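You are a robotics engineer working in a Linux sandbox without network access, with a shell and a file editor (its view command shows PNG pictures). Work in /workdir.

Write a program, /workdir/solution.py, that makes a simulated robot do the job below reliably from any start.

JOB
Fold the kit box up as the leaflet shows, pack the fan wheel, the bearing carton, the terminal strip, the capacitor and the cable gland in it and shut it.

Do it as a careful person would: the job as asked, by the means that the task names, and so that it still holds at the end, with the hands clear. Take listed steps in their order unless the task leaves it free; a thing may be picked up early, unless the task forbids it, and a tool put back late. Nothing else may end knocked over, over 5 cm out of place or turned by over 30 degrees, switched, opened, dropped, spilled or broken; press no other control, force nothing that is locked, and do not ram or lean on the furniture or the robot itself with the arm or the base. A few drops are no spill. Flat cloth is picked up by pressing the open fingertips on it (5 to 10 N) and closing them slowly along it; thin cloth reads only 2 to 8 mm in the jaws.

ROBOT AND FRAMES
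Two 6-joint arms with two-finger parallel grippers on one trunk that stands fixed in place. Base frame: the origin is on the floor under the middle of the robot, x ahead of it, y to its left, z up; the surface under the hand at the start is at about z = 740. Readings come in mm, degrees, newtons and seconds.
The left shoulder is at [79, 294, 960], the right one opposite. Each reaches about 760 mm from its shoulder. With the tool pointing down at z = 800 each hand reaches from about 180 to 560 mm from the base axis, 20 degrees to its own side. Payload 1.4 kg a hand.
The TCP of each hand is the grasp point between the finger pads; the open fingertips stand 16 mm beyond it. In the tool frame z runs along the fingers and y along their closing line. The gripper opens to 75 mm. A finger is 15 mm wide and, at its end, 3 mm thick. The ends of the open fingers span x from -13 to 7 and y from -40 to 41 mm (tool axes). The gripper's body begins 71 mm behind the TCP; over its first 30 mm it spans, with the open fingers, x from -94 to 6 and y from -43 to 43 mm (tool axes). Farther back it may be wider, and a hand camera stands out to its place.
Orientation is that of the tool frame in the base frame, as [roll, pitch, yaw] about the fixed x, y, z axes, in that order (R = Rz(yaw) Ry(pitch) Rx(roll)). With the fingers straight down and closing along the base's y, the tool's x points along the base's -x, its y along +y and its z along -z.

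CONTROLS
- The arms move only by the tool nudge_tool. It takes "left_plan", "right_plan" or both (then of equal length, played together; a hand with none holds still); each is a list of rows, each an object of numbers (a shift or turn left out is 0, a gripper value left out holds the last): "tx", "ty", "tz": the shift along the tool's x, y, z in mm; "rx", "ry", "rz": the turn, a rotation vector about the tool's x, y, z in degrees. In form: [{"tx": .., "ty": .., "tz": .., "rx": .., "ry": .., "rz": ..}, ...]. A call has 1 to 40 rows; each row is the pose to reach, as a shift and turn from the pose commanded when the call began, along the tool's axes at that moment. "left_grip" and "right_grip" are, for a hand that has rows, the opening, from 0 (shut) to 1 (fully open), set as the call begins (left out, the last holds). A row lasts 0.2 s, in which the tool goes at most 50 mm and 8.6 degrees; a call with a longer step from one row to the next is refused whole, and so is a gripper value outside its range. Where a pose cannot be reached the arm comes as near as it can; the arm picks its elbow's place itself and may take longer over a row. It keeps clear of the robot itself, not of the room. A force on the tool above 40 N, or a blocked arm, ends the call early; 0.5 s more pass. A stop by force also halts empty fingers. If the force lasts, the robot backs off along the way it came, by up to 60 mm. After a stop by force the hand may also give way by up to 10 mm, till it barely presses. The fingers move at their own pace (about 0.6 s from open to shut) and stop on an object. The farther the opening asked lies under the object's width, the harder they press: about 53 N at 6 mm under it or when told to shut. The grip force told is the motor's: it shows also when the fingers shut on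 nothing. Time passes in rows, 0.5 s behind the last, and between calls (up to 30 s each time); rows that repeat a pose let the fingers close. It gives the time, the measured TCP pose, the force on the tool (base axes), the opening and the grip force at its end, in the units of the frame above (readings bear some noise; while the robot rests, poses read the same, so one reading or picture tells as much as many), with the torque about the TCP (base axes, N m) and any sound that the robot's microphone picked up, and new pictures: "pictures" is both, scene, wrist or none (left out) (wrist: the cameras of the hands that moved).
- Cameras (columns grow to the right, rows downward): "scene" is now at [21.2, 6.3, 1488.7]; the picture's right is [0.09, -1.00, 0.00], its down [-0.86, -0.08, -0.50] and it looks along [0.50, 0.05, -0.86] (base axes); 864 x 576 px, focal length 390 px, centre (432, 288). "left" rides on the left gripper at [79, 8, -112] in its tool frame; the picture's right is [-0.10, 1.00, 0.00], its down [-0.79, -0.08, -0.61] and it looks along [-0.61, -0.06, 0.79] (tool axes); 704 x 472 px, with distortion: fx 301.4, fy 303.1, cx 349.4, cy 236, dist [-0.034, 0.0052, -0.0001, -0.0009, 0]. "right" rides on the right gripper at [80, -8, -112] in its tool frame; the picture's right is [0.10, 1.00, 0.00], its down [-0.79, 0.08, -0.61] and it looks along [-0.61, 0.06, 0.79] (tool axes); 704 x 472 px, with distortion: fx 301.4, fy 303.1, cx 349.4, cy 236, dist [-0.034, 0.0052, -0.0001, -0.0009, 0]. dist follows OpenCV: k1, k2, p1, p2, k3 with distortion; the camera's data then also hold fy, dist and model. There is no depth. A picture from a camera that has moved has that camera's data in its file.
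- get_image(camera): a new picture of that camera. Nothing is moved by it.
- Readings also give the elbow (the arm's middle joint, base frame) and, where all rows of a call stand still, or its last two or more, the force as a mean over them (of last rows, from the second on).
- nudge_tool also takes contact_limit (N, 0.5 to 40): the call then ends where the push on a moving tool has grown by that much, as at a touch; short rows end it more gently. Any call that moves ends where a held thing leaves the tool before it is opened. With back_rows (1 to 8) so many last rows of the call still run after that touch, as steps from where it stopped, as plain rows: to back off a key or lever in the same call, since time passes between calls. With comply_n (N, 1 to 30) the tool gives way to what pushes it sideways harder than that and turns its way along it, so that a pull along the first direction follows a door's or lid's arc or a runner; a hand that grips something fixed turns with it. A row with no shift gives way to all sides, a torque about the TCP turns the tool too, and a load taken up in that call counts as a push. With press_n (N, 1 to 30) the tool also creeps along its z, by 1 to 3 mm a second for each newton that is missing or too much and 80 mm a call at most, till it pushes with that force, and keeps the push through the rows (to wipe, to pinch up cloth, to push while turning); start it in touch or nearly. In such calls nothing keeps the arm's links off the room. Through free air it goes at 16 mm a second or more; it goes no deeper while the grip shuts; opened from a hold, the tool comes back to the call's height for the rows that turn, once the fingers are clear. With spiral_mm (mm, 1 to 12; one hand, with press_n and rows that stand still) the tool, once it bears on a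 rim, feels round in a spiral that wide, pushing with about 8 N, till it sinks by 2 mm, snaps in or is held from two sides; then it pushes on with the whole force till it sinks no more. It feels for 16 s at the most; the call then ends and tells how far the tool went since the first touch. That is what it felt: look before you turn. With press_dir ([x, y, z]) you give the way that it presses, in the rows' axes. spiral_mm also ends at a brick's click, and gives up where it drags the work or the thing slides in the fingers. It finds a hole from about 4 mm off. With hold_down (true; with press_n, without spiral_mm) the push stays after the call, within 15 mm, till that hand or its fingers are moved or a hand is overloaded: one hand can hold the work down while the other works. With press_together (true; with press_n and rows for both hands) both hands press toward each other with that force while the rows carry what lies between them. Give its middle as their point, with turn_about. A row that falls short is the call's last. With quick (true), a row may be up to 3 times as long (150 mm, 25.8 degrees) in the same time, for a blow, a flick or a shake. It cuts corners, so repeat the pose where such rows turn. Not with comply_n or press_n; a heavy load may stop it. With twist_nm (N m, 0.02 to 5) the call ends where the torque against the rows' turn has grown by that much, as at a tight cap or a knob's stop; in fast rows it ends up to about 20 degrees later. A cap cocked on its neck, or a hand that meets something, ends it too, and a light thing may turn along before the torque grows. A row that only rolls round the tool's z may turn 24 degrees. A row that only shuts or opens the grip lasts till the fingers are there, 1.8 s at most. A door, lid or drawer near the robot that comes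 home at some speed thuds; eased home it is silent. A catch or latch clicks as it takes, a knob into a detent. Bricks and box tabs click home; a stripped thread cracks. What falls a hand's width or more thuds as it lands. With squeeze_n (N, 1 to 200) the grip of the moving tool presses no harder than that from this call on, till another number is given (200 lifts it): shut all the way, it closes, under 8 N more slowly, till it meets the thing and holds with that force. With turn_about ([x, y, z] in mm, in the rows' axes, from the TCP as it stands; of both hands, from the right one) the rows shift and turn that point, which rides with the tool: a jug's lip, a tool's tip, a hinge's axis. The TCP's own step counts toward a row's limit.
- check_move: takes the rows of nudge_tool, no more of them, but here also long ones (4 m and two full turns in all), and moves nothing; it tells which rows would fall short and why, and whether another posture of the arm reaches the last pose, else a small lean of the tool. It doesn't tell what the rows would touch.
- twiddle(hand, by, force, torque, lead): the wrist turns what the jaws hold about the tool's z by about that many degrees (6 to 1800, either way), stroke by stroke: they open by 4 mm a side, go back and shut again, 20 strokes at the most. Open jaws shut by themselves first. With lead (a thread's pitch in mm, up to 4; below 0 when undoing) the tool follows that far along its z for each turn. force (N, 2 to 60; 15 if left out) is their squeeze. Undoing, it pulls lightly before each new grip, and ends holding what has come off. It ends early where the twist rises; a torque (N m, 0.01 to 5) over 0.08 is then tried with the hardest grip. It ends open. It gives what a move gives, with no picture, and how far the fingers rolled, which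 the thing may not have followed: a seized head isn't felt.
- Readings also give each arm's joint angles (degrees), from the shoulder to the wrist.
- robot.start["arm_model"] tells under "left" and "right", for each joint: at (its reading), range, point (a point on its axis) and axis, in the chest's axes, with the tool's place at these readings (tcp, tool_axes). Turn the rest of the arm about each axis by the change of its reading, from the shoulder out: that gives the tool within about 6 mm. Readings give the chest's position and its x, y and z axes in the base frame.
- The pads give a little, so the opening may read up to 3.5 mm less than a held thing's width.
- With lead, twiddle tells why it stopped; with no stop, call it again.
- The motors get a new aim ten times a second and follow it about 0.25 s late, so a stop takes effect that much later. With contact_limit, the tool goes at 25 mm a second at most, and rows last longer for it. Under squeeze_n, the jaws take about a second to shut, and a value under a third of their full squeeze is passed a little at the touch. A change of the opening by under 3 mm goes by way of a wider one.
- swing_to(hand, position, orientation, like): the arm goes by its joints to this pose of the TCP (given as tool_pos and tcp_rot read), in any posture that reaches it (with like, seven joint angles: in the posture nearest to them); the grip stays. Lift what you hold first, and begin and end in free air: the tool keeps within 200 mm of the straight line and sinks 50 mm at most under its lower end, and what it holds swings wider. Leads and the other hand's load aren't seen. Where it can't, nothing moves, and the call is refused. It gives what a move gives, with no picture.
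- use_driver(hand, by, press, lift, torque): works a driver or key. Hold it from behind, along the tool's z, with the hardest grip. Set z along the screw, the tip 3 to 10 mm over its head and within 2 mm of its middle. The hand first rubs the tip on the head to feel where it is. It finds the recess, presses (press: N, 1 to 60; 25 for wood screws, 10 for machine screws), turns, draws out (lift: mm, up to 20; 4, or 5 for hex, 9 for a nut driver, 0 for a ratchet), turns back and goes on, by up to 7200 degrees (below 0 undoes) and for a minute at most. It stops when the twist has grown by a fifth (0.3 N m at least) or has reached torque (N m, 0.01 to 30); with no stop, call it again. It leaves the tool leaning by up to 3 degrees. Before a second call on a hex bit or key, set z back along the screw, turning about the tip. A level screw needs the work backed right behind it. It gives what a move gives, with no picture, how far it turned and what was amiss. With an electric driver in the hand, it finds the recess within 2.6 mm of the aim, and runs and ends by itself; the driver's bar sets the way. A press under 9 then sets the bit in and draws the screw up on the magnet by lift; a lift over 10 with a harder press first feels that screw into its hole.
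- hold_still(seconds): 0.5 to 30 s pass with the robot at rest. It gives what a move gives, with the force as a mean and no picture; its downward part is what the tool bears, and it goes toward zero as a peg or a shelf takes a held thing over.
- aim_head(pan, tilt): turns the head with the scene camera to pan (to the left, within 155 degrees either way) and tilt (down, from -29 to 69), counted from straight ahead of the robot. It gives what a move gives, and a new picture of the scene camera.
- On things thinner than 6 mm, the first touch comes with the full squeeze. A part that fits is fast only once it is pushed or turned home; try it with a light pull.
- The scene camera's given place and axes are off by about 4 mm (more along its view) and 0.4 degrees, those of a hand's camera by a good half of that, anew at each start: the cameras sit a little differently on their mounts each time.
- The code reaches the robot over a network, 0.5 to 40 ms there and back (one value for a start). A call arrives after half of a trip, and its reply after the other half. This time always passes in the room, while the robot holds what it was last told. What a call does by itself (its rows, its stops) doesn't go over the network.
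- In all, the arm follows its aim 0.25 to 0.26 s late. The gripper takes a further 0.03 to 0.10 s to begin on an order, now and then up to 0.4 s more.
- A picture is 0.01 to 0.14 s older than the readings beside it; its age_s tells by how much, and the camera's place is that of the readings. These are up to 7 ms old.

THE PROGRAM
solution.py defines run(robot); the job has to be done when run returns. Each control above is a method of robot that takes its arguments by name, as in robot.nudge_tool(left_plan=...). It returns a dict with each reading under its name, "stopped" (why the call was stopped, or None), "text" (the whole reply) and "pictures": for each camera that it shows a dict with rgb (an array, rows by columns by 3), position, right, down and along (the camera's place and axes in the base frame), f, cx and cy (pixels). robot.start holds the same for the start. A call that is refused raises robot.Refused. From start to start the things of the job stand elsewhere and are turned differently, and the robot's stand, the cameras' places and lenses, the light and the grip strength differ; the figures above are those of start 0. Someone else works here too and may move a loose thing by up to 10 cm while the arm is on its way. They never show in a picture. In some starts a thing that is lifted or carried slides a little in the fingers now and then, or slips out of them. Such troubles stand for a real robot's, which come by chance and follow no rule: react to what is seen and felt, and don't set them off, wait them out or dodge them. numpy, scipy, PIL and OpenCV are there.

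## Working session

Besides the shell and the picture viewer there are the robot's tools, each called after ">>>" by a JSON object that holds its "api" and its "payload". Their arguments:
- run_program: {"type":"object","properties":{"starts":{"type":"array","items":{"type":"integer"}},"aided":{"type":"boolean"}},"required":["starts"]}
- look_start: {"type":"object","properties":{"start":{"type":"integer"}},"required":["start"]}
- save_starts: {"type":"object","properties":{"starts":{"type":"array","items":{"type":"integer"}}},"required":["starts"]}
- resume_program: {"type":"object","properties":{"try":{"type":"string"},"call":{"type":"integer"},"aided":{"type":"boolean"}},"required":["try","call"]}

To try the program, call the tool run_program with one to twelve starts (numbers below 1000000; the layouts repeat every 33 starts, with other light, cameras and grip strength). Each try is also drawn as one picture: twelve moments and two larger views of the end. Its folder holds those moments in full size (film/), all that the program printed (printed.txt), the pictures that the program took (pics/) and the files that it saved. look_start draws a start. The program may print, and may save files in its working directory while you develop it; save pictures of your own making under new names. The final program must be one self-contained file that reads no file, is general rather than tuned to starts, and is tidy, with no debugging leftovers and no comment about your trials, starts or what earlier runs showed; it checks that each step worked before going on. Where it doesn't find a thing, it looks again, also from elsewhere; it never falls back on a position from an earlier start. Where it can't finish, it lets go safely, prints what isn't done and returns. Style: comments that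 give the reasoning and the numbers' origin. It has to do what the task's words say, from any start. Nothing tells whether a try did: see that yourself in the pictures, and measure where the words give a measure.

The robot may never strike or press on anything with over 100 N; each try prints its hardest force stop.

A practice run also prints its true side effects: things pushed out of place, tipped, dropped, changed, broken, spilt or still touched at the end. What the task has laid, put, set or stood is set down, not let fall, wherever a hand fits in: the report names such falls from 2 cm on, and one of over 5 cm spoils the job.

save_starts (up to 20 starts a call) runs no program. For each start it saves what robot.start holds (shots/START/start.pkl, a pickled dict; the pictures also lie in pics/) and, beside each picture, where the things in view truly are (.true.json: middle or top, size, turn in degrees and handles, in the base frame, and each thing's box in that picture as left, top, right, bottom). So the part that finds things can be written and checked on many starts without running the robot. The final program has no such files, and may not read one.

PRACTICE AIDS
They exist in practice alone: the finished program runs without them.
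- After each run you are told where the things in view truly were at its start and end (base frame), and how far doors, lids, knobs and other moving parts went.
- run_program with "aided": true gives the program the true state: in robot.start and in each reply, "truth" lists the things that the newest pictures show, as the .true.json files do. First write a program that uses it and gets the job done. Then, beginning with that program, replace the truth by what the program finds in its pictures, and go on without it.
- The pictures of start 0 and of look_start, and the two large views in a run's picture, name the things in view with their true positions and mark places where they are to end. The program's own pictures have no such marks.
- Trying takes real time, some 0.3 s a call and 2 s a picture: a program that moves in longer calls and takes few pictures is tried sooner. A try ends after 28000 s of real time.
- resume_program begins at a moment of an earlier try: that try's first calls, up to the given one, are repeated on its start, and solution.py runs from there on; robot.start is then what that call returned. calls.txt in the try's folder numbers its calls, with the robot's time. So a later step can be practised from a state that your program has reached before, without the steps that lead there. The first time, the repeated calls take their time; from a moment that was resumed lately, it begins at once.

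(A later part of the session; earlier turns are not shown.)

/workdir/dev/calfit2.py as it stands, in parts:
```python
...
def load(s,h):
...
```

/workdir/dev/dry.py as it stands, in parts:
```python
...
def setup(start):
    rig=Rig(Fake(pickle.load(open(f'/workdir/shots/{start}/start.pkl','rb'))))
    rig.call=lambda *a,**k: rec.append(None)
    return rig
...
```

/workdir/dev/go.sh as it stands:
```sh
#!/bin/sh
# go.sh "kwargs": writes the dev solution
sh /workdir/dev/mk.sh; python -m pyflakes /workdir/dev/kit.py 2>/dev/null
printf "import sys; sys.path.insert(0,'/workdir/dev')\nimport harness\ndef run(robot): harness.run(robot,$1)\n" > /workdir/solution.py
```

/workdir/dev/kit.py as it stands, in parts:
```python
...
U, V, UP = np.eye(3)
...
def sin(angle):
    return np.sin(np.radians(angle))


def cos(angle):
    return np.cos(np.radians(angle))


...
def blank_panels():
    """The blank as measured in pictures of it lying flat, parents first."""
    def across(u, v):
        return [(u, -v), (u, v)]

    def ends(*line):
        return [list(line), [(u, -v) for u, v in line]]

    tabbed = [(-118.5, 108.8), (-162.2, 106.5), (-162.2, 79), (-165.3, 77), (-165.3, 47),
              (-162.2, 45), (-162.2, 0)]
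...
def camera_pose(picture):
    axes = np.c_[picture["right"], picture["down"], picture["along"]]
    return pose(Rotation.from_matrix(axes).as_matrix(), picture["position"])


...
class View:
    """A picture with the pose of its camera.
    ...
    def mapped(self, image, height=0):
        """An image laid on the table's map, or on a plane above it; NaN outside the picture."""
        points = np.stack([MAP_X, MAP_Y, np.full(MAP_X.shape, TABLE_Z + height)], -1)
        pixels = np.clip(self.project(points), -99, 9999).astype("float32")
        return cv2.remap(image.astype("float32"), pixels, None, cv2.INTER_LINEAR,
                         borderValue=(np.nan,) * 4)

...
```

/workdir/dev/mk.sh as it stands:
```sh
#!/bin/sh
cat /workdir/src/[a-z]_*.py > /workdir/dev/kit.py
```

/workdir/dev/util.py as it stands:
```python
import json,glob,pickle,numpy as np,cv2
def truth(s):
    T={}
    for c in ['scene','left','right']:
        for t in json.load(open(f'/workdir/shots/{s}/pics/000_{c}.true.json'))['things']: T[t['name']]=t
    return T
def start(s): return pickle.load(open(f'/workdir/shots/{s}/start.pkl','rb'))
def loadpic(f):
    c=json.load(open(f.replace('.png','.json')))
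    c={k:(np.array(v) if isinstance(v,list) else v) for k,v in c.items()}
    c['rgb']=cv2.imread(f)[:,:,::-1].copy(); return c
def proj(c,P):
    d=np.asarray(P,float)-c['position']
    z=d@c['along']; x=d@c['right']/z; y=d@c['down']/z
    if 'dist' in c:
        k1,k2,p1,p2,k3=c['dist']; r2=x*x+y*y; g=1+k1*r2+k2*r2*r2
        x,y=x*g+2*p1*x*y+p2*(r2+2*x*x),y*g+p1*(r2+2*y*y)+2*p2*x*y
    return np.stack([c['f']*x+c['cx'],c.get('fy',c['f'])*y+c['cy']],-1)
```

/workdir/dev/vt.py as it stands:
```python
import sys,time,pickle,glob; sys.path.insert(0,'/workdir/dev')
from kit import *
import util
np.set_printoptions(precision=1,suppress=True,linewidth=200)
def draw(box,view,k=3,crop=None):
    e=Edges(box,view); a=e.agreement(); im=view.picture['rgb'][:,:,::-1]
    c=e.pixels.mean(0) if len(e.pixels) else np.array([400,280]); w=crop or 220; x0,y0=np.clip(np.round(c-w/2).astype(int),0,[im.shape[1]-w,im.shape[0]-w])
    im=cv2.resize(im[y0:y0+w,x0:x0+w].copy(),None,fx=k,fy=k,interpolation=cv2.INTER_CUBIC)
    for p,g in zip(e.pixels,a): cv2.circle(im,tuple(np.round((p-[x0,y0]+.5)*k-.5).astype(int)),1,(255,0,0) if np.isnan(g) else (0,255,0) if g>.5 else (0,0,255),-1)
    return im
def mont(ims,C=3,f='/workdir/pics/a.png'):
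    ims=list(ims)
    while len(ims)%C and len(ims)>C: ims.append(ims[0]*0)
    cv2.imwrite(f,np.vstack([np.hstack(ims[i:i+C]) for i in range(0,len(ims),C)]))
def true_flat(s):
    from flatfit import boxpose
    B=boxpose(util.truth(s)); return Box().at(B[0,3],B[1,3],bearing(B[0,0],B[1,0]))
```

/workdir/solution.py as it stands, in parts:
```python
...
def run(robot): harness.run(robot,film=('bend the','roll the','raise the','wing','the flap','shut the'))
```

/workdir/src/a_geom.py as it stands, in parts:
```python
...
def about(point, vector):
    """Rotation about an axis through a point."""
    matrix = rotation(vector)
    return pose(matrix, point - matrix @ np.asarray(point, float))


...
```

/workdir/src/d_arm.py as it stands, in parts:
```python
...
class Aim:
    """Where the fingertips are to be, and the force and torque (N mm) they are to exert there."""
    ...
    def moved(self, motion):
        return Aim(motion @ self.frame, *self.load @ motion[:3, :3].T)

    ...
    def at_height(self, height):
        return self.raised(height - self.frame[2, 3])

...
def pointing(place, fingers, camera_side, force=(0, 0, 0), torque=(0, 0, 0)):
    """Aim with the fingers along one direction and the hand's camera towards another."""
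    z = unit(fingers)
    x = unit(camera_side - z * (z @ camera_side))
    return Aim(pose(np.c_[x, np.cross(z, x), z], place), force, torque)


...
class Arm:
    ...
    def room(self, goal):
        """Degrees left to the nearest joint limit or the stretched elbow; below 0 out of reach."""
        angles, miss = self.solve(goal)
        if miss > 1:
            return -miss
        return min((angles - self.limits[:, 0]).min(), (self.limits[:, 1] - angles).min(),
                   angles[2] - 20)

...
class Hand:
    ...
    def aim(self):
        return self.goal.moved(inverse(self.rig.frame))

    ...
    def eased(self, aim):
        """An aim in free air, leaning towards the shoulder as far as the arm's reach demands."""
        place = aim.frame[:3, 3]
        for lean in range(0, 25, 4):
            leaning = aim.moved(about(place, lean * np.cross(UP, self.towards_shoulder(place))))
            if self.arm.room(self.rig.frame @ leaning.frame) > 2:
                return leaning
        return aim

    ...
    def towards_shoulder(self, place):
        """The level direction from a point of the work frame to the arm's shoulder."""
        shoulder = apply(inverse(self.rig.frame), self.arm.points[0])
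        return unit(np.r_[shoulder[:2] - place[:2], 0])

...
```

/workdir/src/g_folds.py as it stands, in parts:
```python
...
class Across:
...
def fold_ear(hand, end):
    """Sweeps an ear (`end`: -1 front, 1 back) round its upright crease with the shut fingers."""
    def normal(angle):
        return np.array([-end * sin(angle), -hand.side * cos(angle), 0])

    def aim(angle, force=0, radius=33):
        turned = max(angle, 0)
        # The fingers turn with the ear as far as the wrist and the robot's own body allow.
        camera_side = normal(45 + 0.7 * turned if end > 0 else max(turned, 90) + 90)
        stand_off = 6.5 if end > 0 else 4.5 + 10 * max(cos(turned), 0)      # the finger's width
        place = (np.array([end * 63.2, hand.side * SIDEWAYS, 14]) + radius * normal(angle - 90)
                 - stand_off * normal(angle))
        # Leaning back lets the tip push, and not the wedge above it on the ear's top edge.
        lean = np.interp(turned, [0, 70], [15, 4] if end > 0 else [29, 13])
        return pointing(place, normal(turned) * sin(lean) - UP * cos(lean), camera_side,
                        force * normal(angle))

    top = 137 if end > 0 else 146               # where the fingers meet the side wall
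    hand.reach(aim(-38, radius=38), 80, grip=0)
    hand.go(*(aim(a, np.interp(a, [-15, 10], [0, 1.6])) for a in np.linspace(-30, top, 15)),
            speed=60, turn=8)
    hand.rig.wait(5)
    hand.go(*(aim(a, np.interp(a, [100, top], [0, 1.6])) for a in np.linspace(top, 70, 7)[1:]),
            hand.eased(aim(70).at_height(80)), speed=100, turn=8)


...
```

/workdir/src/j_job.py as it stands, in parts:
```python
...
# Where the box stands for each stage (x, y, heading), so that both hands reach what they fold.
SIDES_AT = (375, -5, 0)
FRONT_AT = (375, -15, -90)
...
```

```bash
cd /workdir; python - <<'EOF'
p='/workdir/src/g_folds.py'; s=open(p).read()
s=s.replace('''        return pointing(place, normal(turned) * sin(lean) - UP * cos(lean), camera_side,
                        force * normal(angle))
''','''        return hand.eased(pointing(place, normal(turned) * sin(lean) - UP * cos(lean), camera_side,
                                   force * normal(angle)))
''').replace("hand.eased(aim(70).at_height(80)), speed=100","*(hand.eased(aim(70).at_height(z)) for z in (45, 80)), speed=100")
open(p,'w').write(s)
p='/workdir/src/d_arm.py'; s=open(p).read()
s=s.replace('"""An aim in free air, leaning','"""The aim, leaning')
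s=s.replace('''            leaning = aim.moved(about(place, lean * np.cross(UP, self.towards_shoulder(place))))
            if self.arm.room(self.rig.frame @ leaning.frame) > 2:
                return leaning
''','''            leaning = about(place, lean * np.cross(UP, self.towards_shoulder(place))) @ aim.frame
            if self.arm.room(self.rig.frame @ leaning) > 2:
                return Aim(leaning, *aim.load)
''')
open(p,'w').write(s)
EOF
sed -i 's/SIDES_AT = (375, -5, 0)/SIDES_AT = (370, -5, 0)/' src/j_job.py
sh dev/go.sh "film=('bend the','roll the','raise the','wing','the flap','shut the')"; python -c "
import sys; sys.path.insert(0,'dev'); from dry import *
rig=setup(2)
for at in ((390,-15,-5),(390,10,5)):
  print(at,[run(rig,at,h.name+str(e),lambda:fold_ear(h,e)) for h in (rig.left,rig.right) for e in (-1,1)])
"
```

```text
(390, -15, -5) ['left-1:7c 34l2@fold_ear1178 x231 ', 'left1:6c 6l3@fold_ear1181 x383 ', 'right-1:6c 28r2@fold_ear1178 x215 ', 'right1:6c 13r3@fold_ear1181 x395 ']
(390, 10, 5) ['left-1:6c 28l2@fold_ear1178 x215 ', 'left1:6c 12l3@fold_ear1181 x395 ', 'right-1:6c 34r2@fold_ear1178 x231 ', 'right1:6c 5r2@fold_ear1178 x383 ']
```

>>> {"api": "run_program", "payload": {"starts": [2,0,22,16,13,29], "aided": true}}

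```text
start 2: the program ran to its end; ended at 368 s after 193 calls; force stops 0; side effects: none; picture: runs/078_start2/film.png
truly, at the start (base frame, mm): kit box middle [417.0, -13.0, 741.0], turned -98.0 degrees; fan wheel middle [566.0, -423.0, 749.0], turned -169.0 degrees; kit box inside top [418.0, -13.0, 743.0], turned -98.0 degrees; bearing carton middle [265.0, 294.0, 748.0], turned 178.0 degrees; terminal strip middle [558.0, 206.0, 751.0], turned -131.0 degrees; capacitor middle [339.0, 214.0, 749.0], turned 88.0 degrees; cable gland middle [454.0, -399.0, 751.0], turned 80.0 degrees; kit box right front ear middle [307.0, -133.0, 741.0], turned to -0.0 degrees (shut 90.0, open 0.0); kit box left front ear middle [344.0, 132.0, 741.0], turned to -0.0 degrees (shut 90.0, open 0.0); kit box right side middle [398.0, -146.0, 741.0], turned to 0.0 degrees (shut 90.0, open 0.0); kit box front wall middle [328.0, -1.0, 741.0], turned to -0.0 degrees (shut 90.0, open 0.0); kit box wall top middle [303.0, 3.0, 741.0], turned to -0.0 degrees (shut 90.0, open 0.0); kit box inner wall middle [277.0, 6.0, 741.0], turned to -0.0 degrees (shut 90.0, open 0.0); kit box left side middle [435.0, 120.0, 741.0], turned to 0.0 degrees (shut 90.0, open 0.0); kit box right back ear middle [486.0, -158.0, 741.0], turned to 0.0 degrees (shut 90.0, open 0.0); kit box left back ear middle [523.0, 108.0, 741.0], turned to 0.0 degrees (shut 90.0, open 0.0)
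truly, at the end (base frame, mm): kit box middle [408.0, -52.0, 741.0], turned -107.0 degrees; fan wheel middle [566.0, -423.0, 749.0], turned -169.0 degrees; kit box inside top [409.0, -53.0, 743.0], turned -107.0 degrees; bearing carton middle [265.0, 294.0, 748.0], turned 178.0 degrees; terminal strip middle [552.0, 212.0, 751.0], turned -140.0 degrees; capacitor middle [338.0, 231.0, 749.0], turned 168.0 degrees; cable gland middle [454.0, -399.0, 751.0], turned 80.0 degrees; kit box right side middle [375.0, -160.0, 764.0], turned to 86.6 degrees (shut 90.0, open 0.0); kit box right back ear middle [457.0, -191.0, 764.0], turned to -12.7 degrees (shut 90.0, open 0.0); kit box right front ear middle [286.0, -140.0, 764.0], turned to -12.7 degrees (shut 90.0, open 0.0); kit box right lid wing middle [540.0, -222.0, 742.0], turned to 0.1 degrees (shut 90.0, open 0.0); kit box left front ear middle [353.0, 82.0, 764.0], turned to 0.4 degrees (shut 90.0, open 0.0)
truly, parts that move: kit box right front ear turns from 90 (shut) to 0 (open) degrees: -0 at the start, -27.9 to -0 on the way, -12.7 at the end; kit box left front ear turns from 90 (shut) to 0 (open) degrees: -0 at the start, -27.9 to 12.8 on the way, 0.4 at the end; kit box right side turns from 90 (shut) to 0 (open) degrees: 0 at the start, 0 to 146.5 on the way, 86.6 at the end; kit box front wall turns from 90 (shut) to 0 (open) degrees: -0 at the start, -0.1 to 0.5 on the way, 0.1 at the end; kit box wall top turns from 90 (shut) to 0 (open) degrees: -0 at the start, -0.4 to -0 on the way, -0.3 at the end; kit box inner wall turns from 90 (shut) to 0 (open) degrees: -0 at the start, -0 to 1 on the way, 0.9 at the end; kit box left side turns from 90 (shut) to 0 (open) degrees: 0 at the start, 0 to 146.1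 on the way, 86.7 at the end; kit box right back ear turns from 90 (shut) to 0 (open) degrees: 0 at the start, -27.9 to 0.1 on the way, -12.7 at the end
setting the terminal strip aside: stopped in row 8 (left hand): the held thing left the tool; the commanded pose is now the measured one; looking again
FAILED fold in the left ears @139 call 193 Trouble('folding the left ears did not work')
end (413,-42,-17) ls=89 rs=86

start 0: the program ran to its end; ended at 376 s after 232 calls; force stops 0; side effects: none; picture: runs/078_start0/film.png
truly, at the start (base frame, mm): kit box middle [486.0, -15.0, 741.0], turned 85.0 degrees; fan wheel middle [401.0, -261.0, 749.0], turned -123.0 degrees; kit box inside top [484.0, -15.0, 743.0], turned 85.0 degrees; bearing carton middle [472.0, 406.0, 748.0], turned 70.0 degrees; terminal strip middle [313.0, 348.0, 751.0], turned -77.0 degrees; capacitor middle [537.0, 262.0, 749.0], turned 109.0 degrees; cable gland middle [499.0, -220.0, 751.0], turned 36.0 degrees; kit box right lid wing middle [321.0, 123.0, 741.0], turned to 0.0 degrees (shut 90.0, open 0.0); kit box right back ear middle [409.0, 126.0, 741.0], turned to 0.0 degrees (shut 90.0, open 0.0); kit box left lid wing middle [301.0, -123.0, 741.0], turned to 0.0 degrees (shut 90.0, open 0.0); kit box lid flap middle [234.0, 6.0, 741.0], turned to -0.0 degrees (shut 90.0, open 0.0); kit box lid middle [313.0, 0.0, 741.0], turned to -0.0 degrees (shut 90.0, open 0.0); kit box right side middle [497.0, 119.0, 741.0], turned to 0.0 degrees (shut 90.0, open 0.0); kit box left back ear middle [387.0, -141.0, 741.0], turned to 0.0 degrees (shut 90.0, open 0.0); kit box back wall middle [397.0, -7.0, 741.0], turned to -0.0 degrees (shut 90.0, open 0.0);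 kit box left side middle [475.0, -148.0, 741.0], turned to 0.0 degrees (shut 90.0, open 0.0)
truly, at the end (base frame, mm): kit box middle [462.0, 3.0, 741.0], turned 92.0 degrees; fan wheel middle [409.0, -347.0, 749.0], turned -132.0 degrees; kit box inside top [460.0, 2.0, 743.0], turned 92.0 degrees; bearing carton middle [472.0, 406.0, 748.0], turned 70.0 degrees; terminal strip middle [313.0, 348.0, 751.0], turned -77.0 degrees; capacitor middle [537.0, 262.0, 749.0], turned 109.0 degrees; cable gland middle [472.0, -391.0, 751.0], turned 23.0 degrees; kit box right back ear middle [376.0, 125.0, 766.0], turned to 44.0 degrees (shut 90.0, open 0.0); kit box left lid wing middle [291.0, -128.0, 742.0], turned to 1.3 degrees (shut 90.0, open 0.0); kit box left back ear middle [379.0, -135.0, 742.0], turned to 1.2 degrees (shut 90.0, open 0.0); kit box right lid wing middle [281.0, 119.0, 742.0], turned to 1.0 degrees (shut 90.0, open 0.0); kit box right side middle [457.0, 135.0, 750.0], turned to 21.2 degrees (shut 90.0, open 0.0)
truly, parts that move: kit box right lid wing turns from 90 (shut) to 0 (open) degrees: 0 at the start, 0 to 1.3 on the way, 1 at the end; kit box right back ear turns from 90 (shut) to 0 (open) degrees: 0 at the start, -0.3 to 79.4 on the way, 44 at the end; kit box left lid wing turns from 90 (shut) to 0 (open) degrees: 0 at the start, 0 to 4.9 on the way, 1.3 at the end; kit box lid flap turns from 90 (shut) to 0 (open) degrees: -0 at the start, -0 to -0 on the way, -0 at the end; kit box lid turns from 90 (shut) to 0 (open) degrees: -0 at the start, -0.1 to 0.2 on the way, -0 at the end; kit box right side turns from 90 (shut) to 0 (open) degrees: 0 at the start, -33 to 64.3 on the way, 21.2 at the end; kit box left back ear turns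 from 90 (shut) to 0 (open) degrees: 0 at the start, 0 to 7.6 on the way, 1.2 at the end; kit box back wall turns from 90 (shut) to 0 (open) degrees: -0 at the start, -0.2 to 8 on the way, 0 at the end
folding the left side: left hand out of reach, approached as far as the arm can; looking again
folding the left side: the side wall's edge slips off the finger; looking again
FAILED fold up the left side @107 call 232 Trouble('folding the left side did not work')
end (362,0,-2) ls=15

start 22: the program ran to its end; ended at 276 s after 172 calls; force stops 0; side effects: none; picture: runs/078_start22/film.png
truly, at the start (base frame, mm): kit box middle [357.0, -150.0, 741.0], turned -100.0 degrees; fan wheel middle [432.0, -461.0, 749.0], turned -139.0 degrees; kit box inside top [359.0, -150.0, 743.0], turned -100.0 degrees; bearing carton middle [468.0, 291.0, 748.0], turned -92.0 degrees; terminal strip middle [496.0, 214.0, 751.0], turned -76.0 degrees; capacitor middle [239.0, 185.0, 749.0], turned -16.0 degrees; cable gland middle [335.0, -437.0, 751.0], turned -87.0 degrees; kit box right side middle [333.0, -282.0, 741.0], turned to 0.0 degrees (shut 90.0, open 0.0); kit box right back ear middle [421.0, -298.0, 741.0], turned to 0.0 degrees (shut 90.0, open 0.0); kit box right lid wing middle [508.0, -303.0, 741.0], turned to 0.0 degrees (shut 90.0, open 0.0); kit box right front ear middle [243.0, -266.0, 741.0], turned to -0.0 degrees (shut 90.0, open 0.0); kit box back wall middle [445.0, -166.0, 741.0], turned to -0.0 degrees (shut 90.0, open 0.0); kit box lid middle [528.0, -181.0, 741.0], turned to -0.0 degrees (shut 90.0, open 0.0); kit box front wall middle [269.0, -134.0, 741.0], turned to -0.0 degrees (shut 90.0, open 0.0); kit box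 wall top middle [244.0, -130.0, 741.0], turned to -0.0 degrees (shut 90.0, open 0.0); kit box inner wall middle [219.0, -125.0, 741.0], turned to -0.0 degrees (shut 90.0, open 0.0)
truly, at the end (base frame, mm): kit box middle [318.0, -84.0, 741.0], turned -91.0 degrees; fan wheel middle [432.0, -461.0, 749.0], turned -139.0 degrees; kit box inside top [320.0, -84.0, 743.0], turned -91.0 degrees; bearing carton middle [468.0, 291.0, 748.0], turned -92.0 degrees; terminal strip middle [496.0, 214.0, 751.0], turned -76.0 degrees; capacitor middle [239.0, 185.0, 749.0], turned -16.0 degrees; cable gland middle [335.0, -437.0, 751.0], turned -87.0 degrees; kit box right side middle [316.0, -198.0, 764.0], turned to 84.8 degrees (shut 90.0, open 0.0); kit box right back ear middle [404.0, -203.0, 764.0], turned to -7.8 degrees (shut 90.0, open 0.0); kit box right front ear middle [224.0, -200.0, 764.0], turned to -7.9 degrees (shut 90.0, open 0.0); kit box right lid wing middle [492.0, -211.0, 742.0], turned to 0.0 degrees (shut 90.0, open 0.0)
truly, parts that move: kit box right side turns from 90 (shut) to 0 (open) degrees: 0 at the start, 0 to 143.4 on the way, 84.8 at the end; kit box right back ear turns from 90 (shut) to 0 (open) degrees: 0 at the start, -20.4 to 0.3 on the way, -7.8 at the end; kit box right lid wing turns from 90 (shut) to 0 (open) degrees: 0 at the start, 0 to 0.1 on the way, 0 at the end; kit box right front ear turns from 90 (shut) to 0 (open) degrees: -0 at the start, -20.5 to -0 on the way, -7.9 at the end; kit box back wall turns from 90 (shut) to 0 (open) degrees: -0 at the start, -0 to 0.8 on the way, 0 at the end; kit box lid turns from 90 (shut) to 0 (open) degrees: -0 at the start, -0.1 to -0 on the way, -0.1 at the end; kit box front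 wall turns from 90 (shut) to 0 (open) degrees: -0 at the start, -2.6 to 0.3 on the way, 0 at the end; kit box wall top turns from 90 (shut) to 0 (open) degrees: -0 at the start, -0 to 0.6 on the way, 0.6 at the end
folding the left ears: left hand out of reach, approached as far as the arm can; looking again
folding the left ears: left hand out of reach, approached as far as the arm can; looking again
folding the left ears: left hand out of reach, approached as far as the arm can; looking again
FAILED fold in the left ears @121 call 172 Trouble('folding the left ears did not work')
end (307,-81,-1) ls=88 lbe=-14 rs=86

start 16: the program ran to its end; ended at 257 s after 172 calls; force stops 0; side effects: none; picture: runs/078_start16/film.png
truly, at the start (base frame, mm): kit box middle [389.0, -42.0, 741.0], turned -58.0 degrees; fan wheel middle [427.0, -410.0, 749.0], turned -172.0 degrees; kit box inside top [390.0, -41.0, 743.0], turned -58.0 degrees; bearing carton middle [673.0, 128.0, 748.0], turned 24.0 degrees; terminal strip middle [412.0, 289.0, 751.0], turned -120.0 degrees; capacitor middle [619.0, 247.0, 749.0], turned 125.0 degrees; cable gland middle [487.0, -226.0, 751.0], turned -60.0 degrees; kit box right front ear middle [381.0, -204.0, 741.0], turned to -0.0 degrees (shut 90.0, open 0.0); kit box wall top middle [291.0, -103.0, 741.0], turned to -0.0 degrees (shut 90.0, open 0.0); kit box front wall middle [313.0, -89.0, 741.0], turned to -0.0 degrees (shut 90.0, open 0.0); kit box inner wall middle [269.0, -116.0, 741.0], turned to -0.0 degrees (shut 90.0, open 0.0); kit box right side middle [459.0, -156.0, 741.0], turned to 0.0 degrees (shut 90.0, open 0.0); kit box right back ear middle [535.0, -109.0, 741.0], turned to 0.0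 degrees (shut 90.0, open 0.0); kit box back wall middle [465.0, 5.0, 741.0], turned to -0.0 degrees (shut 90.0, open 0.0); kit box left front ear middle [240.0, 23.0, 741.0], turned to -0.0 degrees (shut 90.0, open 0.0); kit box left side middle [318.0, 72.0, 741.0], turned to 0.0 degrees (shut 90.0, open 0.0)
truly, at the end (base frame, mm): kit box middle [370.0, -19.0, 741.0], turned -64.0 degrees; fan wheel middle [427.0, -410.0, 749.0], turned -172.0 degrees; kit box inside top [372.0, -18.0, 743.0], turned -64.0 degrees; bearing carton middle [342.0, 260.0, 748.0], turned 10.0 degrees; terminal strip middle [412.0, 289.0, 751.0], turned -120.0 degrees; capacitor middle [467.0, 360.0, 749.0], turned -169.0 degrees; cable gland middle [460.0, -335.0, 751.0], turned -63.0 degrees; kit box right front ear middle [348.0, -180.0, 742.0], turned to 0.0 degrees (shut 90.0, open 0.0); kit box left back ear middle [390.0, 141.0, 742.0], turned to 0.2 degrees (shut 90.0, open 0.0); kit box left lid wing middle [473.0, 171.0, 742.0], turned to 0.0 degrees (shut 90.0, open 0.0); kit box left side middle [311.0, 101.0, 742.0], turned to 0.2 degrees (shut 90.0, open 0.0); kit box right side middle [430.0, -139.0, 742.0], turned to 0.1 degrees (shut 90.0, open 0.0)
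truly, parts that move: kit box right front ear turns from 90 (shut) to 0 (open) degrees: -0 at the start, -0 to -0 on the way, 0 at the end; kit box wall top turns from 90 (shut) to 0 (open) degrees: -0 at the start, -0 to -0 on the way, 0 at the end; kit box front wall turns from 90 (shut) to 0 (open) degrees: -0 at the start, -0 to -0 on the way, 0 at the end; kit box inner wall turns from 90 (shut) to 0 (open) degrees: -0 at the start, -0 to -0 on the way, -0 at the end; kit box right side turns from 90 (shut) to 0 (open) degrees: 0 at the start, 0 to 0.1 on the way, 0.1 at the end; kit box right back ear turns from 90 (shut) to 0 (open) degrees: 0 at the start, 0 to 0.2 on the way, 0.2 at the end; kit box back wall turns from 90 (shut) to 0 (open) degrees: -0 at the start, -0 to -0 on the way, 0 at the end; kit box left front ear turns from 90 (shut) to 0 (open) degrees: -0 at the start, -0 to -0 on the way, 0 at the end
setting the capacitor aside: the capacitor is not in the fingers; looking again
setting the cable gland aside: the cable gland is not in the fingers; looking again
setting the bearing carton aside: left hand out of reach, approached as far as the arm can; looking again
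FAILED lay the blank straight @132 call 172 Trouble('moving the box did not work')
end (374,-12,26)

start 13: the program ran to its end; ended at 421 s after 235 calls; force stops 2, the hardest at 40 N; side effects: none; picture: runs/078_start13/film.png
truly, at the start (base frame, mm): kit box middle [341.0, -155.0, 741.0], turned -83.0 degrees; fan wheel middle [306.0, -420.0, 749.0], turned 16.0 degrees; kit box inside top [343.0, -154.0, 743.0], turned -83.0 degrees; bearing carton middle [313.0, 191.0, 748.0], turned 171.0 degrees; terminal strip middle [456.0, 133.0, 751.0], turned -78.0 degrees; capacitor middle [602.0, 232.0, 749.0], turned 37.0 degrees; cable gland middle [564.0, -403.0, 751.0], turned 164.0 degrees; kit box right front ear middle [267.0, -299.0, 741.0], turned to -0.0 degrees (shut 90.0, open 0.0); kit box right side middle [358.0, -288.0, 741.0], turned to 0.0 degrees (shut 90.0, open 0.0); kit box right back ear middle [446.0, -277.0, 741.0], turned to 0.0 degrees (shut 90.0, open 0.0)
truly, at the end (base frame, mm): kit box middle [397.0, -31.0, 741.0], turned -99.0 degrees; fan wheel middle [306.0, -420.0, 749.0], turned 16.0 degrees; kit box inside top [399.0, -31.0, 743.0], turned -99.0 degrees; bearing carton middle [298.0, 237.0, 748.0], turned 165.0 degrees; terminal strip middle [379.0, 282.0, 751.0], turned -3.0 degrees; capacitor middle [474.0, 250.0, 749.0], turned -7.0 degrees; cable gland middle [564.0, -403.0, 751.0], turned 164.0 degrees; kit box right front ear middle [288.0, -134.0, 764.0], turned to -12.8 degrees (shut 90.0, open 0.0); kit box right side middle [379.0, -142.0, 764.0], turned to 86.7 degrees (shut 90.0, open 0.0); kit box right back ear middle [465.0, -162.0, 764.0], turned to -12.8 degrees (shut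 90.0, open 0.0); kit box left front ear middle [325.0, 95.0, 764.0], turned to 0.3 degrees (shut 90.0, open 0.0)
truly, parts that move: kit box right front ear turns from 90 (shut) to 0 (open) degrees: -0 at the start, -28 to -0 on the way, -12.8 at the end; kit box right side turns from 90 (shut) to 0 (open) degrees: 0 at the start, 0 to 146.7 on the way, 86.7 at the end; kit box right back ear turns from 90 (shut) to 0 (open) degrees: 0 at the start, -27.9 to 0.4 on the way, -12.8 at the end; kit box front wall turns from 90 (shut) to 0 (open) degrees: -0 at the start, -0.8 to 0.8 on the way, 0.4 at the end; kit box right lid wing turns from 90 (shut) to 0 (open) degrees: 0 at the start, 0 to 0.2 on the way, 0.2 at the end; kit box wall top turns from 90 (shut) to 0 (open) degrees: -0 at the start, -0.4 to 0.1 on the way, -0.3 at the end; kit box inner wall turns from 90 (shut) to 0 (open) degrees: -0 at the start, -0 to 0.9 on the way, 0.9 at the end; kit box back wall turns from 90 (shut) to 0 (open) degrees: -0 at the start, -2.9 to 0.3 on the way, 0 at the end
moving the box: stopped in row 5 (right hand): the force on the tool passed its limit at 40 N (the readings are from after the stop); the commanded pose is now the measured one; looking again
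moving the box: stopped in row 13 (right hand): the force on the tool passed its limit at 40 N (the readings are from after the stop); the commanded pose is now the measured one; looking again
FAILED fold in the left ears @181 call 235 Trouble('folding the left ears did not work')
end (405,-34,-9) ls=89 rs=87

start 29: the program ran to its end; ended at 228 s after 150 calls; force stops 0; side effects: none; picture: runs/078_start29/film.png
truly, at the start (base frame, mm): kit box middle [472.0, 4.0, 741.0], turned -67.0 degrees; fan wheel middle [605.0, -213.0, 749.0], turned -41.0 degrees; kit box inside top [473.0, 5.0, 743.0], turned -67.0 degrees; bearing carton middle [563.0, 271.0, 748.0], turned -74.0 degrees; terminal strip middle [450.0, 233.0, 751.0], turned 74.0 degrees; capacitor middle [635.0, 277.0, 749.0], turned -20.0 degrees; cable gland middle [582.0, -288.0, 751.0], turned -49.0 degrees; kit box right front ear middle [439.0, -155.0, 741.0], turned to -0.0 degrees (shut 90.0, open 0.0)
truly, at the end (base frame, mm): kit box middle [372.0, -14.0, 741.0], turned -81.0 degrees; fan wheel middle [459.0, -411.0, 749.0], turned -56.0 degrees; kit box inside top [373.0, -13.0, 743.0], turned -81.0 degrees; bearing carton middle [457.0, 417.0, 748.0], turned -72.0 degrees; terminal strip middle [450.0, 233.0, 751.0], turned 74.0 degrees; capacitor middle [474.0, 322.0, 749.0], turned 6.0 degrees; cable gland middle [447.0, -356.0, 751.0], turned -74.0 degrees; kit box right front ear middle [303.0, -161.0, 742.0], turned to 0.0 degrees (shut 90.0, open 0.0); kit box right side middle [393.0, -146.0, 742.0], turned to 0.4 degrees (shut 90.0, open 0.0); kit box left side middle [350.0, 119.0, 742.0], turned to 0.3 degrees (shut 90.0, open 0.0);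 kit box left back ear middle [438.0, 133.0, 742.0], turned to 0.3 degrees (shut 90.0, open 0.0); kit box left front ear middle [260.0, 104.0, 742.0], turned to 0.0 degrees (shut 90.0, open 0.0)
truly, parts that move: kit box right front ear turns from 90 (shut) to 0 (open) degrees: -0 at the start, -0 to -0 on the way, 0 at the end; kit box left side turns from 90 (shut) to 0 (open) degrees: 0 at the start, 0 to 0.3 on the way, 0.3 at the end; kit box left back ear turns from 90 (shut) to 0 (open) degrees: 0 at the start, 0 to 0.3 on the way, 0.3 at the end; kit box left front ear turns from 90 (shut) to 0 (open) degrees: -0 at the start, -0 to -0 on the way, 0 at the end; kit box left lid wing turns from 90 (shut) to 0 (open) degrees: 0 at the start, 0 to 0 on the way, 0 at the end; kit box front wall turns from 90 (shut) to 0 (open) degrees: -0 at the start, -0 to -0 on the way, 0 at the end; kit box wall top turns from 90 (shut) to 0 (open) degrees: -0 at the start, -0 to -0 on the way, 0 at the end; kit box inner wall turns from 90 (shut) to 0 (open) degrees: -0 at the start, -0 to -0 on the way, 0 at the end
setting the capacitor aside: stopped in row 2 (left hand): the held thing left the tool; the commanded pose is now the measured one; looking again
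FAILED lay the blank straight @110 call 150 Trouble('moving the box did not work')
end (378,-5,10)
```

```bash
cd /workdir; cat > dev/l.sh <<'EOF'
#!/bin/sh
# l.sh RUN START from to
awk -v a=$3 -v b=$4 '{ if ($1 ~ /^[0-9]+$/) n=$1; if (n>=a && n<=b && $2!="swing" && $2!="get_i" && $2!="hold_") print }' /workdir/runs/$1*_start$2/log.txt | sed 's/ nudge / /; s/\.\([] ]\)/\1/g; s/rot\[0 0 0\] //g' | cut -c1-${5:-170}
EOF
chmod +x dev/l.sh; dev/l.sh 078 2 139 157; echo; dev/l.sh 078 29 110 127; echo; dev/l.sh 078 16 132 141; grep -E "^==|OBS" runs/078_start0/log.txt | head -20
```

```text
  OBS (385,-6,-4) ls=89 rs=87 ag0.71  ERR x+5 y+10 h-0 lfe+12 rfe+13 rbe+13
   took 24 calls 104s cpu 1s
== 139 fold in the left ears
141 hold_down:1066 |r aim[0 -66 12] got[1.1 -65.2 14.9] F[0 -1 -1] jaw39.9
142 hold_down:1067 |r aim[0 -66 3] got[-4.1 -69.7 3.2] rot[-1 1 0] F[2 -1 -18] jaw39.7
144 fold_ear:1177 |l aim[-84 146 14] got[-82.2 145.5 17 ] F[0 -1 0] jaw0.0
145 fold_ear:1178 |l aim[-38 89 14] got[-75.8 122.8 28.6] rot[7 8 -1] F[5 -2 -6] jaw0.0
147 fold_ear:1181 |l aim[-82 83 80] got[-80.7 86.1 79.1] rot[1 0 0] F[2 -1 0] jaw0.0
149 fold_ear:1177 |l aim[89 140 14] got[91.8 142.1 17.3] rot[0 -1 0] F[0 1 -1] jaw0.0
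150 fold_ear:1178 |l aim[43 84 14] got[63.3 99.6 16.7] rot[2 -4 1] F[-4 -3 0] jaw0.0
152 fold_ear:1181 |l aim[81 83 80] got[78.6 83.8 79.1] rot[1 0 0] F[2 -2 0] jaw0.0
153 fold_ears:1189 |r aim[0 -66 3] got[1.9 -70.3 5.8] rot[0 0 -1] F[1 1 -4] jaw39.9
154 fold_ears:1189 |r aim[0 -66 95] got[-0.4 -69.9 90.6] F[0 -1 1] jaw39.9
  OBS (395,-19,-9) ls=89 rs=87 ag0.81  ERR x+6 y+11 h+0 rfe+13 rbe+13

  OBS (478,14,23)  ag0.96  ERR x+6 y+10 h+0
   took 53 calls 162s cpu 30s
== 110 lay the blank straight
112 slide_box:1088 |l aim[0 0 12] got[0.9 -1.6 15.3] F[0 0 0] jaw60.2
113 slide_box:1089 |l aim[0 0 3] got[-3.3 2.6 2.6] rot[1 1 0] F[-2 0 -14] jaw60.2
114 slide_box:1090 |l aim[-107 25 3] got[-106.5 23.9 2.8] rot[0 1 0] F[-4 2 -13] jaw60.5
115 slide_box:1091 |l aim[-107 24 3] got[-103.8 21 5.4] rot[-1 -1 0] F[0 1 0] jaw60.3
116 slide_box:1091 |l aim[-107 24 95] got[-105.1 26 91.5] rot[1 0 0] F[0 1 0] jaw60.3
  OBS (388,-8,13)  ag0.93  ERR x+6 y+9 h+0
120 slide_box:1088 |r aim[0 0 12] got[-0.2 1.9 14 ] F[0 0 0] jaw59.8
121 slide_box:1089 |r aim[0 0 3] got[-3.9 -0.9 3.9] rot[0 1 0] F[1 -1 -15] jaw59.8
122 slide_box:1090 |r aim[-17 7 3] got[-18.2 3.6 3.8] rot[0 0 2] F[-4 5 -15] jaw59.2
123 slide_box:1091 |r aim[-18 4 4] got[-13.3 3.8 5.3] rot[0 -1 0] F[-1 0 -3] jaw59.5
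124 slide_box:1091 |r aim[-18 4 95] got[-17.9 2 91.6] F[1 0 1] jaw59.5
  OBS (381,-6,11)  ag0.93  ERR x+6 y+8 h+1

  OBS (392,-35,32)  ag0.96  ERR x+3 y+7 h-0
   took 75 calls 211s cpu 32s
== 132 lay the blank straight
134 slide_box:1088 |r aim[0 0 12] got[1.2 2.6 15.7] rot[0 0 1] F[1 0 -1] jaw59.7
135 slide_box:1089 |r aim[0 0 3] got[-4.7 1.4 2.6] rot[0 1 0] F[-1 0 -15] jaw59.4
136 slide_box:1090 |r aim[-3 37 3] got[-10.8 39.2 2.5] rot[1 2 2] F[-1 4 -12] jaw59.6
137 slide_box:1091 |r aim[-11 39 2] got[-9 36.6 4.9] F[0 1 -2] jaw59.5
138 slide_box:1091 |r aim[-11 39 95] got[-12.9 36.4 91 ] rot[0 1 0] F[0 1 0] jaw60.0
  OBS (377,-17,27)  ag0.96  ERR x+4 y+8 h+0
== 0 find the blank
  OBS (490,-16,175)  ag0.97  ERR x+4 y-1 h+0
== 5 calibrate the left arm
  OBS (490,-16,175)  ag0.97  ERR x+4 y-1 h+0
== 31 calibrate the right arm
  OBS (490,-16,175)  ag0.97  ERR x+4 y-1 h+0
== 57 make room
  OBS (490,-16,175)  ag0.97  ERR x+4 y-1 h+0
  OBS (490,-16,175)  ag0.96  ERR x+4 y-1 h+0
== 83 lay the blank straight
  OBS (435,-18,-90)  ag0.13  ERR x-32 y-8 h+90
  OBS (344,-17,11)  ag0.45  ERR x-99 y-18 h-176
  OBS (367,0,5)  ag0.48  ERR x-105 y-8 h-177
== 107 fold up the left side
  OBS (369,3,4) ls=37 ag0.49  ERR x-104 y-5 h-177 rbe-18 rs-23
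  OBS (356,7,2) ls=52 ag0.37  ERR x-103 y+5 h-180 rbe-33 ls+50
  OBS (362,0,-2) ls=15 ag0.44  ERR x-100 y-3 h+176 rbe-44 rs-21
```

```bash
cd /workdir; cat > dev/st.py <<'EOF'
import sys,pickle,json; sys.path.insert(0,'/workdir/dev')
from vt import *
T=json.load(open('/workdir/shots/22/pics/000_scene.true.json')); print([t['name'] for t in T['things']])
ims=[]
for s in (22,15,10,20,25,31,13,19,21,17,8,12):
    st=pickle.load(open(f'/workdir/shots/{s}/start.pkl','rb')); p=st['pictures']['scene']; v=View(p,camera_pose(p))
    m=np.nan_to_num(v.mapped(p['rgb'][:,:,::-1])).astype('uint8')[::-1,::-1].copy()
    for x in (200,300,400,500,600,700): r=int(len(m)-1-(x-60)/2); m[r,::3]=(0,0,255); cv2.putText(m,str(x),(100,r),0,.5,(0,0,255),1)
    for y in (-200,0,200): m[::3,int(349-y/2)]=(0,0,255)
    m=m[60:400,100:600]; cv2.putText(m,str(s),(440,30),0,1,(0,255,255),2); ims.append(cv2.resize(m,None,fx=.8,fy=.8,interpolation=cv2.INTER_AREA))
mont(ims,3)
EOF
python dev/st.py;  dev/l.sh 078 13 60 135 | grep -B3 -E "STOP" | cut -c1-200
```

```text
['kit box', 'fan wheel', 'kit box inside', 'bearing carton', 'terminal strip', 'capacitor', 'cable gland', 'kit box right side', 'kit box right back ear', 'kit box right lid wing', 'kit box right front ear', 'kit box back wall', 'kit box lid', 'kit box front wall', 'kit box wall top', 'kit box inner wall']
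== 96 lay the blank straight
98 slide_box:1088 |r aim[0 0 12] got[0.6 -1.5 15.5] F[0 1 0] jaw60.0
99 slide_box:1089 |r aim[0 0 3] got[-4.1 -3 3.5] rot[0 1 0] F[0 0 -15] jaw59.9
100 slide_box:1090 |r aim[39 148 3] got[1.6 15 5.3] rot[-1 1 6] F[-1 0 0] jaw60.0 STOP stopped in row 5 (right hand): the force on the tool passed its limit at 40 N (the 
--
  OBS (352,-142,7)  ag0.98  ERR x+8 y-3 h-0
108 slide_box:1088 |r aim[0 0 12] got[0.5 1.8 14.2] F[-1 0 0] jaw60.3
109 slide_box:1089 |r aim[0 0 3] got[-4.4 -2 3.7] rot[0 1 0] F[1 0 -13] jaw59.9
110 slide_box:1090 |r aim[34 134 3] got[28.1 124 5.8] rot[-1 1 1] F[-1 0 0] jaw59.8 STOP stopped in row 13 (right hand): the force on the tool passed its limit at 40 N (t
```

View /workdir/pics/a.png

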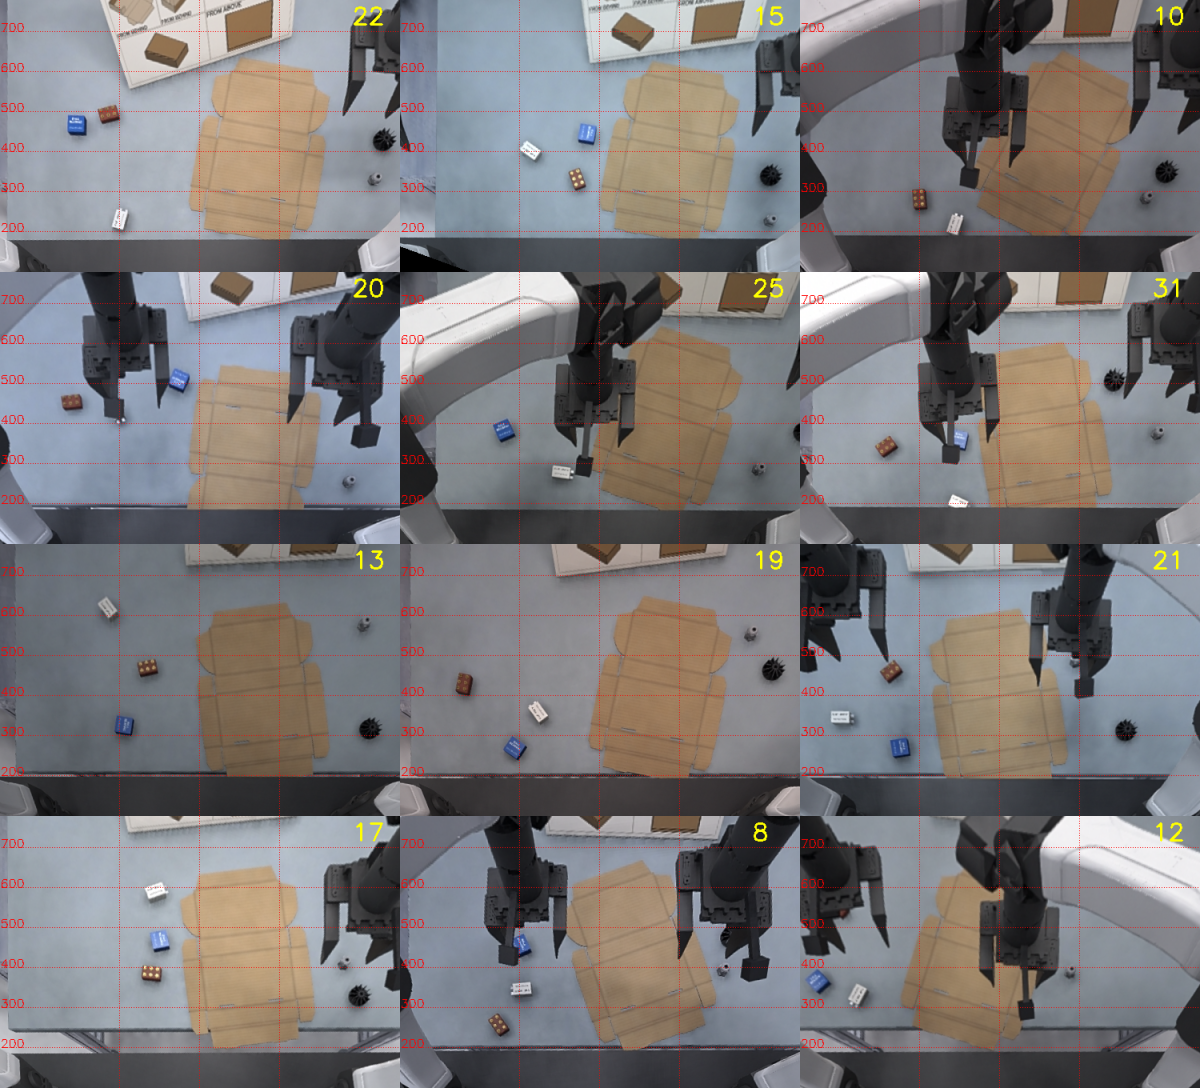

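```bash
cd /workdir; dev/l.sh 078 2 57 72 150; echo; dev/l.sh 078 16 57 116 230 | grep -v let_go | cut -c1-150; dev/l.sh 078 29 57 110 | grep -B4 STOP | cut -c1-150
```

```text
  OBS (422,-2,-8)  ag0.98  ERR x+5 y+11 h+0
   took 26 calls 80s cpu 8s
== 57 make room
59 take:1639 |l aim[343 223 815] got[345.9 221.7 818.9] F[0 0 0] jaw75.2
60 take:1641 |l aim[343 223 815] got[345.7 221.5 819 ] F[-1 0 0] jaw75.2
61 take:1655 |l aim[343 225 800] got[344.8 222.8 801 ] F[0 0 0] jaw56.0
62 take:1656 |l aim[343 225 745] got[343.5 222.9 747.1] F[0 -1 0] jaw56.0
63 take:1657 |l aim[343 225 745] got[342.2 224.5 745.8] F[-1 0 0] jaw27.5
64 achieve:1531 |l aim[342 242 778] got[341.3 240.5 777.7] F[2 0 0] jaw27.5
65 set_down:1664 |l aim[342 242 755] got[342.8 241 756.1] F[-1 1 0] jaw27.5
66 set_down:1665 |l aim[342 242 744] got[342.8 242.2 745.1] F[0 0 -6] jaw27.5
67 set_down:1668 |l aim[343 242 745] got[342.3 242 745.7] F[0 1 1] jaw48.9
68 set_down:1669 |l aim[343 242 820] got[340.1 243.1 819.5] F[0 -1 0] jaw48.9
  OBS (422,-2,-8)  ag0.98  ERR x+5 y+11 h+0
72 take:1639 |l aim[559 214 816] got[557.8 212.9 814.4] F[0 0 1] jaw74.9

  OBS (392,-35,32)  ag0.96  ERR x+3 y+7 h-0
   took 26 calls 85s cpu 10s
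== 57 make room
59 take:1639 |l aim[620 261 815] got[617.5 260.7 806 ] rot[0 1 0] F[-2 0 1] jaw74.9
60 take:1641 |l aim[620 261 815] got[615 260.7 804.1] rot[0 1 0] F[2 0 1] jaw74.9
61 take:1646 |l aim[620 261 815] got[617.2 260.6 806.2] rot[0 1 0] F[0 0 0] jaw74.9
62 take:1646 |l aim[620 261 850] got[617.5 260.4 845.9] rot[0 1 0] F[-4 0 -1] jaw74.9
64 take:1639 |l aim[648 250 812] got[647.6 249.3 814.9] F[1 0 0] jaw74.9
65 take:1641 |l aim[648 250 812] got[647.6 249.3 815 ] F[1 0 0] jaw74.9
66 take:1646 |l aim[648 250 812] got[647.7 249.4 815 ] F[0 1 -1] jaw74.9
67 take:1646 |l aim[648 250 850] got[647.2 249.5 850.4] F[2 0 1] jaw74.9
69 take:1639 |l aim[619 261 815] got[609.4 263 795.1] rot[0 3 0] F[2 -1 1] jaw74.9
70 take:1641 |l aim[619 261 815] got[612.2 261.9 802.9] rot[0 2 0] F[-1 0 1] jaw74.9
71 take:1655 |l aim[633 246 802] got[630.7 246.5 803.6] rot[0 -1 0] F[3 -1 0] jaw56.1
72 take:1656 |l aim[633 246 747] got[632 246.3 751.1] F[-3 0 -2] jaw56.1
73 take:1657 |l aim[633 246 747] got[634.4 246.1 750.7] F[3 0 -1] jaw0.1
  OBS (392,-35,32)  ag0.96  ERR x+3 y+7 h-0
81 take:1639 |l aim[649 257 809] got[645 255.7 803.5] rot[0 1 0] F[2 0 0] jaw75.6
82 take:1641 |l aim[649 257 809] got[644.9 255.8 803.6] rot[0 1 0] F[2 0 0] jaw75.6
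83 take:1655 |l aim[660 231 805] got[658.7 231.5 802.1] F[4 0 1] jaw55.9
84 take:1656 |l aim[660 231 750] got[662.2 230.7 755.7] rot[0 -1 0] F[1 0 0] jaw55.9
85 take:1657 |l aim[660 231 750] got[659.5 231 749 ] F[1 0 0] jaw27.5
86 achieve:1531 |l aim[482 371 783] got[478.9 369 778.2] rot[0 1 0] F[-1 -1 1] jaw27.5
87 set_down:1664 |l aim[482 371 760] got[481.1 369.3 760.2] F[0 0 0] jaw27.5
88 set_down:1665 |l aim[482 371 749] got[476.9 370 747.4] rot[0 1 0] F[2 0 -4] jaw27.5
89 set_down:1668 |l aim[477 370 747] got[477.4 370.1 748.1] F[0 0 1] jaw49.6
90 set_down:1669 |l aim[477 370 822] got[475.3 369.9 819.8] F[1 -1 1] jaw49.6
  OBS (392,-35,32)  ag0.96  ERR x+3 y+7 h-0
94 take:1639 |r aim[490 -220 815] got[491.2 -219.6 817.8] F[0 0 -1] jaw74.8
95 take:1641 |r aim[490 -220 815] got[491.1 -219.6 817.9] F[0 0 0] jaw74.8
96 take:1655 |r aim[490 -220 800] got[491 -219.9 803.1] rot[0 -1 0] F[0 0 1] jaw55.2
97 take:1656 |r aim[490 -220 745] got[490.5 -219.7 748.1] F[0 0 0] jaw55.2
98 take:1657 |r aim[490 -220 745] got[490 -219.8 745.7] F[0 0 0] jaw0.1
  OBS (392,-35,32)  ag0.96  ERR x+3 y+7 h-0
106 take:1639 |r aim[445 -264 815] got[445.5 -263.9 817.5] F[2 0 0] jaw75.1
107 take:1641 |r aim[445 -264 815] got[445.4 -263.9 817.6] F[0 -1 -1] jaw75.1
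108 take:1655 |r aim[444 -265 800] got[444.9 -264.4 802.8] F[0 0 -1] jaw55.0
109 take:1656 |r aim[444 -265 745] got[445.4 -264.4 748 ] F[2 0 0] jaw55.0
110 take:1657 |r aim[444 -265 745] got[443.3 -262.6 745.7] F[2 1 1] jaw25.5
111 achieve:1531 |r aim[462 -332 778] got[462.1 -330.5 778.5] F[2 0 0] jaw25.5
112 set_down:1664 |r aim[462 -332 755] got[463.3 -330.2 757 ] F[-1 -1 0] jaw25.5
113 set_down:1665 |r aim[462 -332 744] got[461.7 -330.4 745.4] F[1 0 -3] jaw25.5
114 set_down:1668 |r aim[462 -330 745] got[461.6 -330.1 746.2] F[0 0 0] jaw47.8
115 set_down:1669 |r aim[462 -330 820] got[459.9 -329.9 816.4] F[-1 -1 2] jaw47.8
61 take:1655 |l aim[638 288 803] got[636.3 289.4 804.7] F[3 0 0] jaw56.1
62 take:1656 |l aim[638 288 748] got[638.7 289 752 ] F[2 1 0] jaw56.1
63 take:1657 |l aim[638 288 748] got[637.8 289.1 749.4] F[0 1 0] jaw27.4
64 achieve:1531 |l aim[485 334 781] got[483.8 333.1 777.7] rot[0 1 0] F[0 0 1] jaw27.3
65 set_down:1664 |l aim[485 334 758] got[486 333.4 763.7] F[0 0 1] jaw0.0 STOP stopped in row 2 (left hand): the held thing left the tool; the command
```

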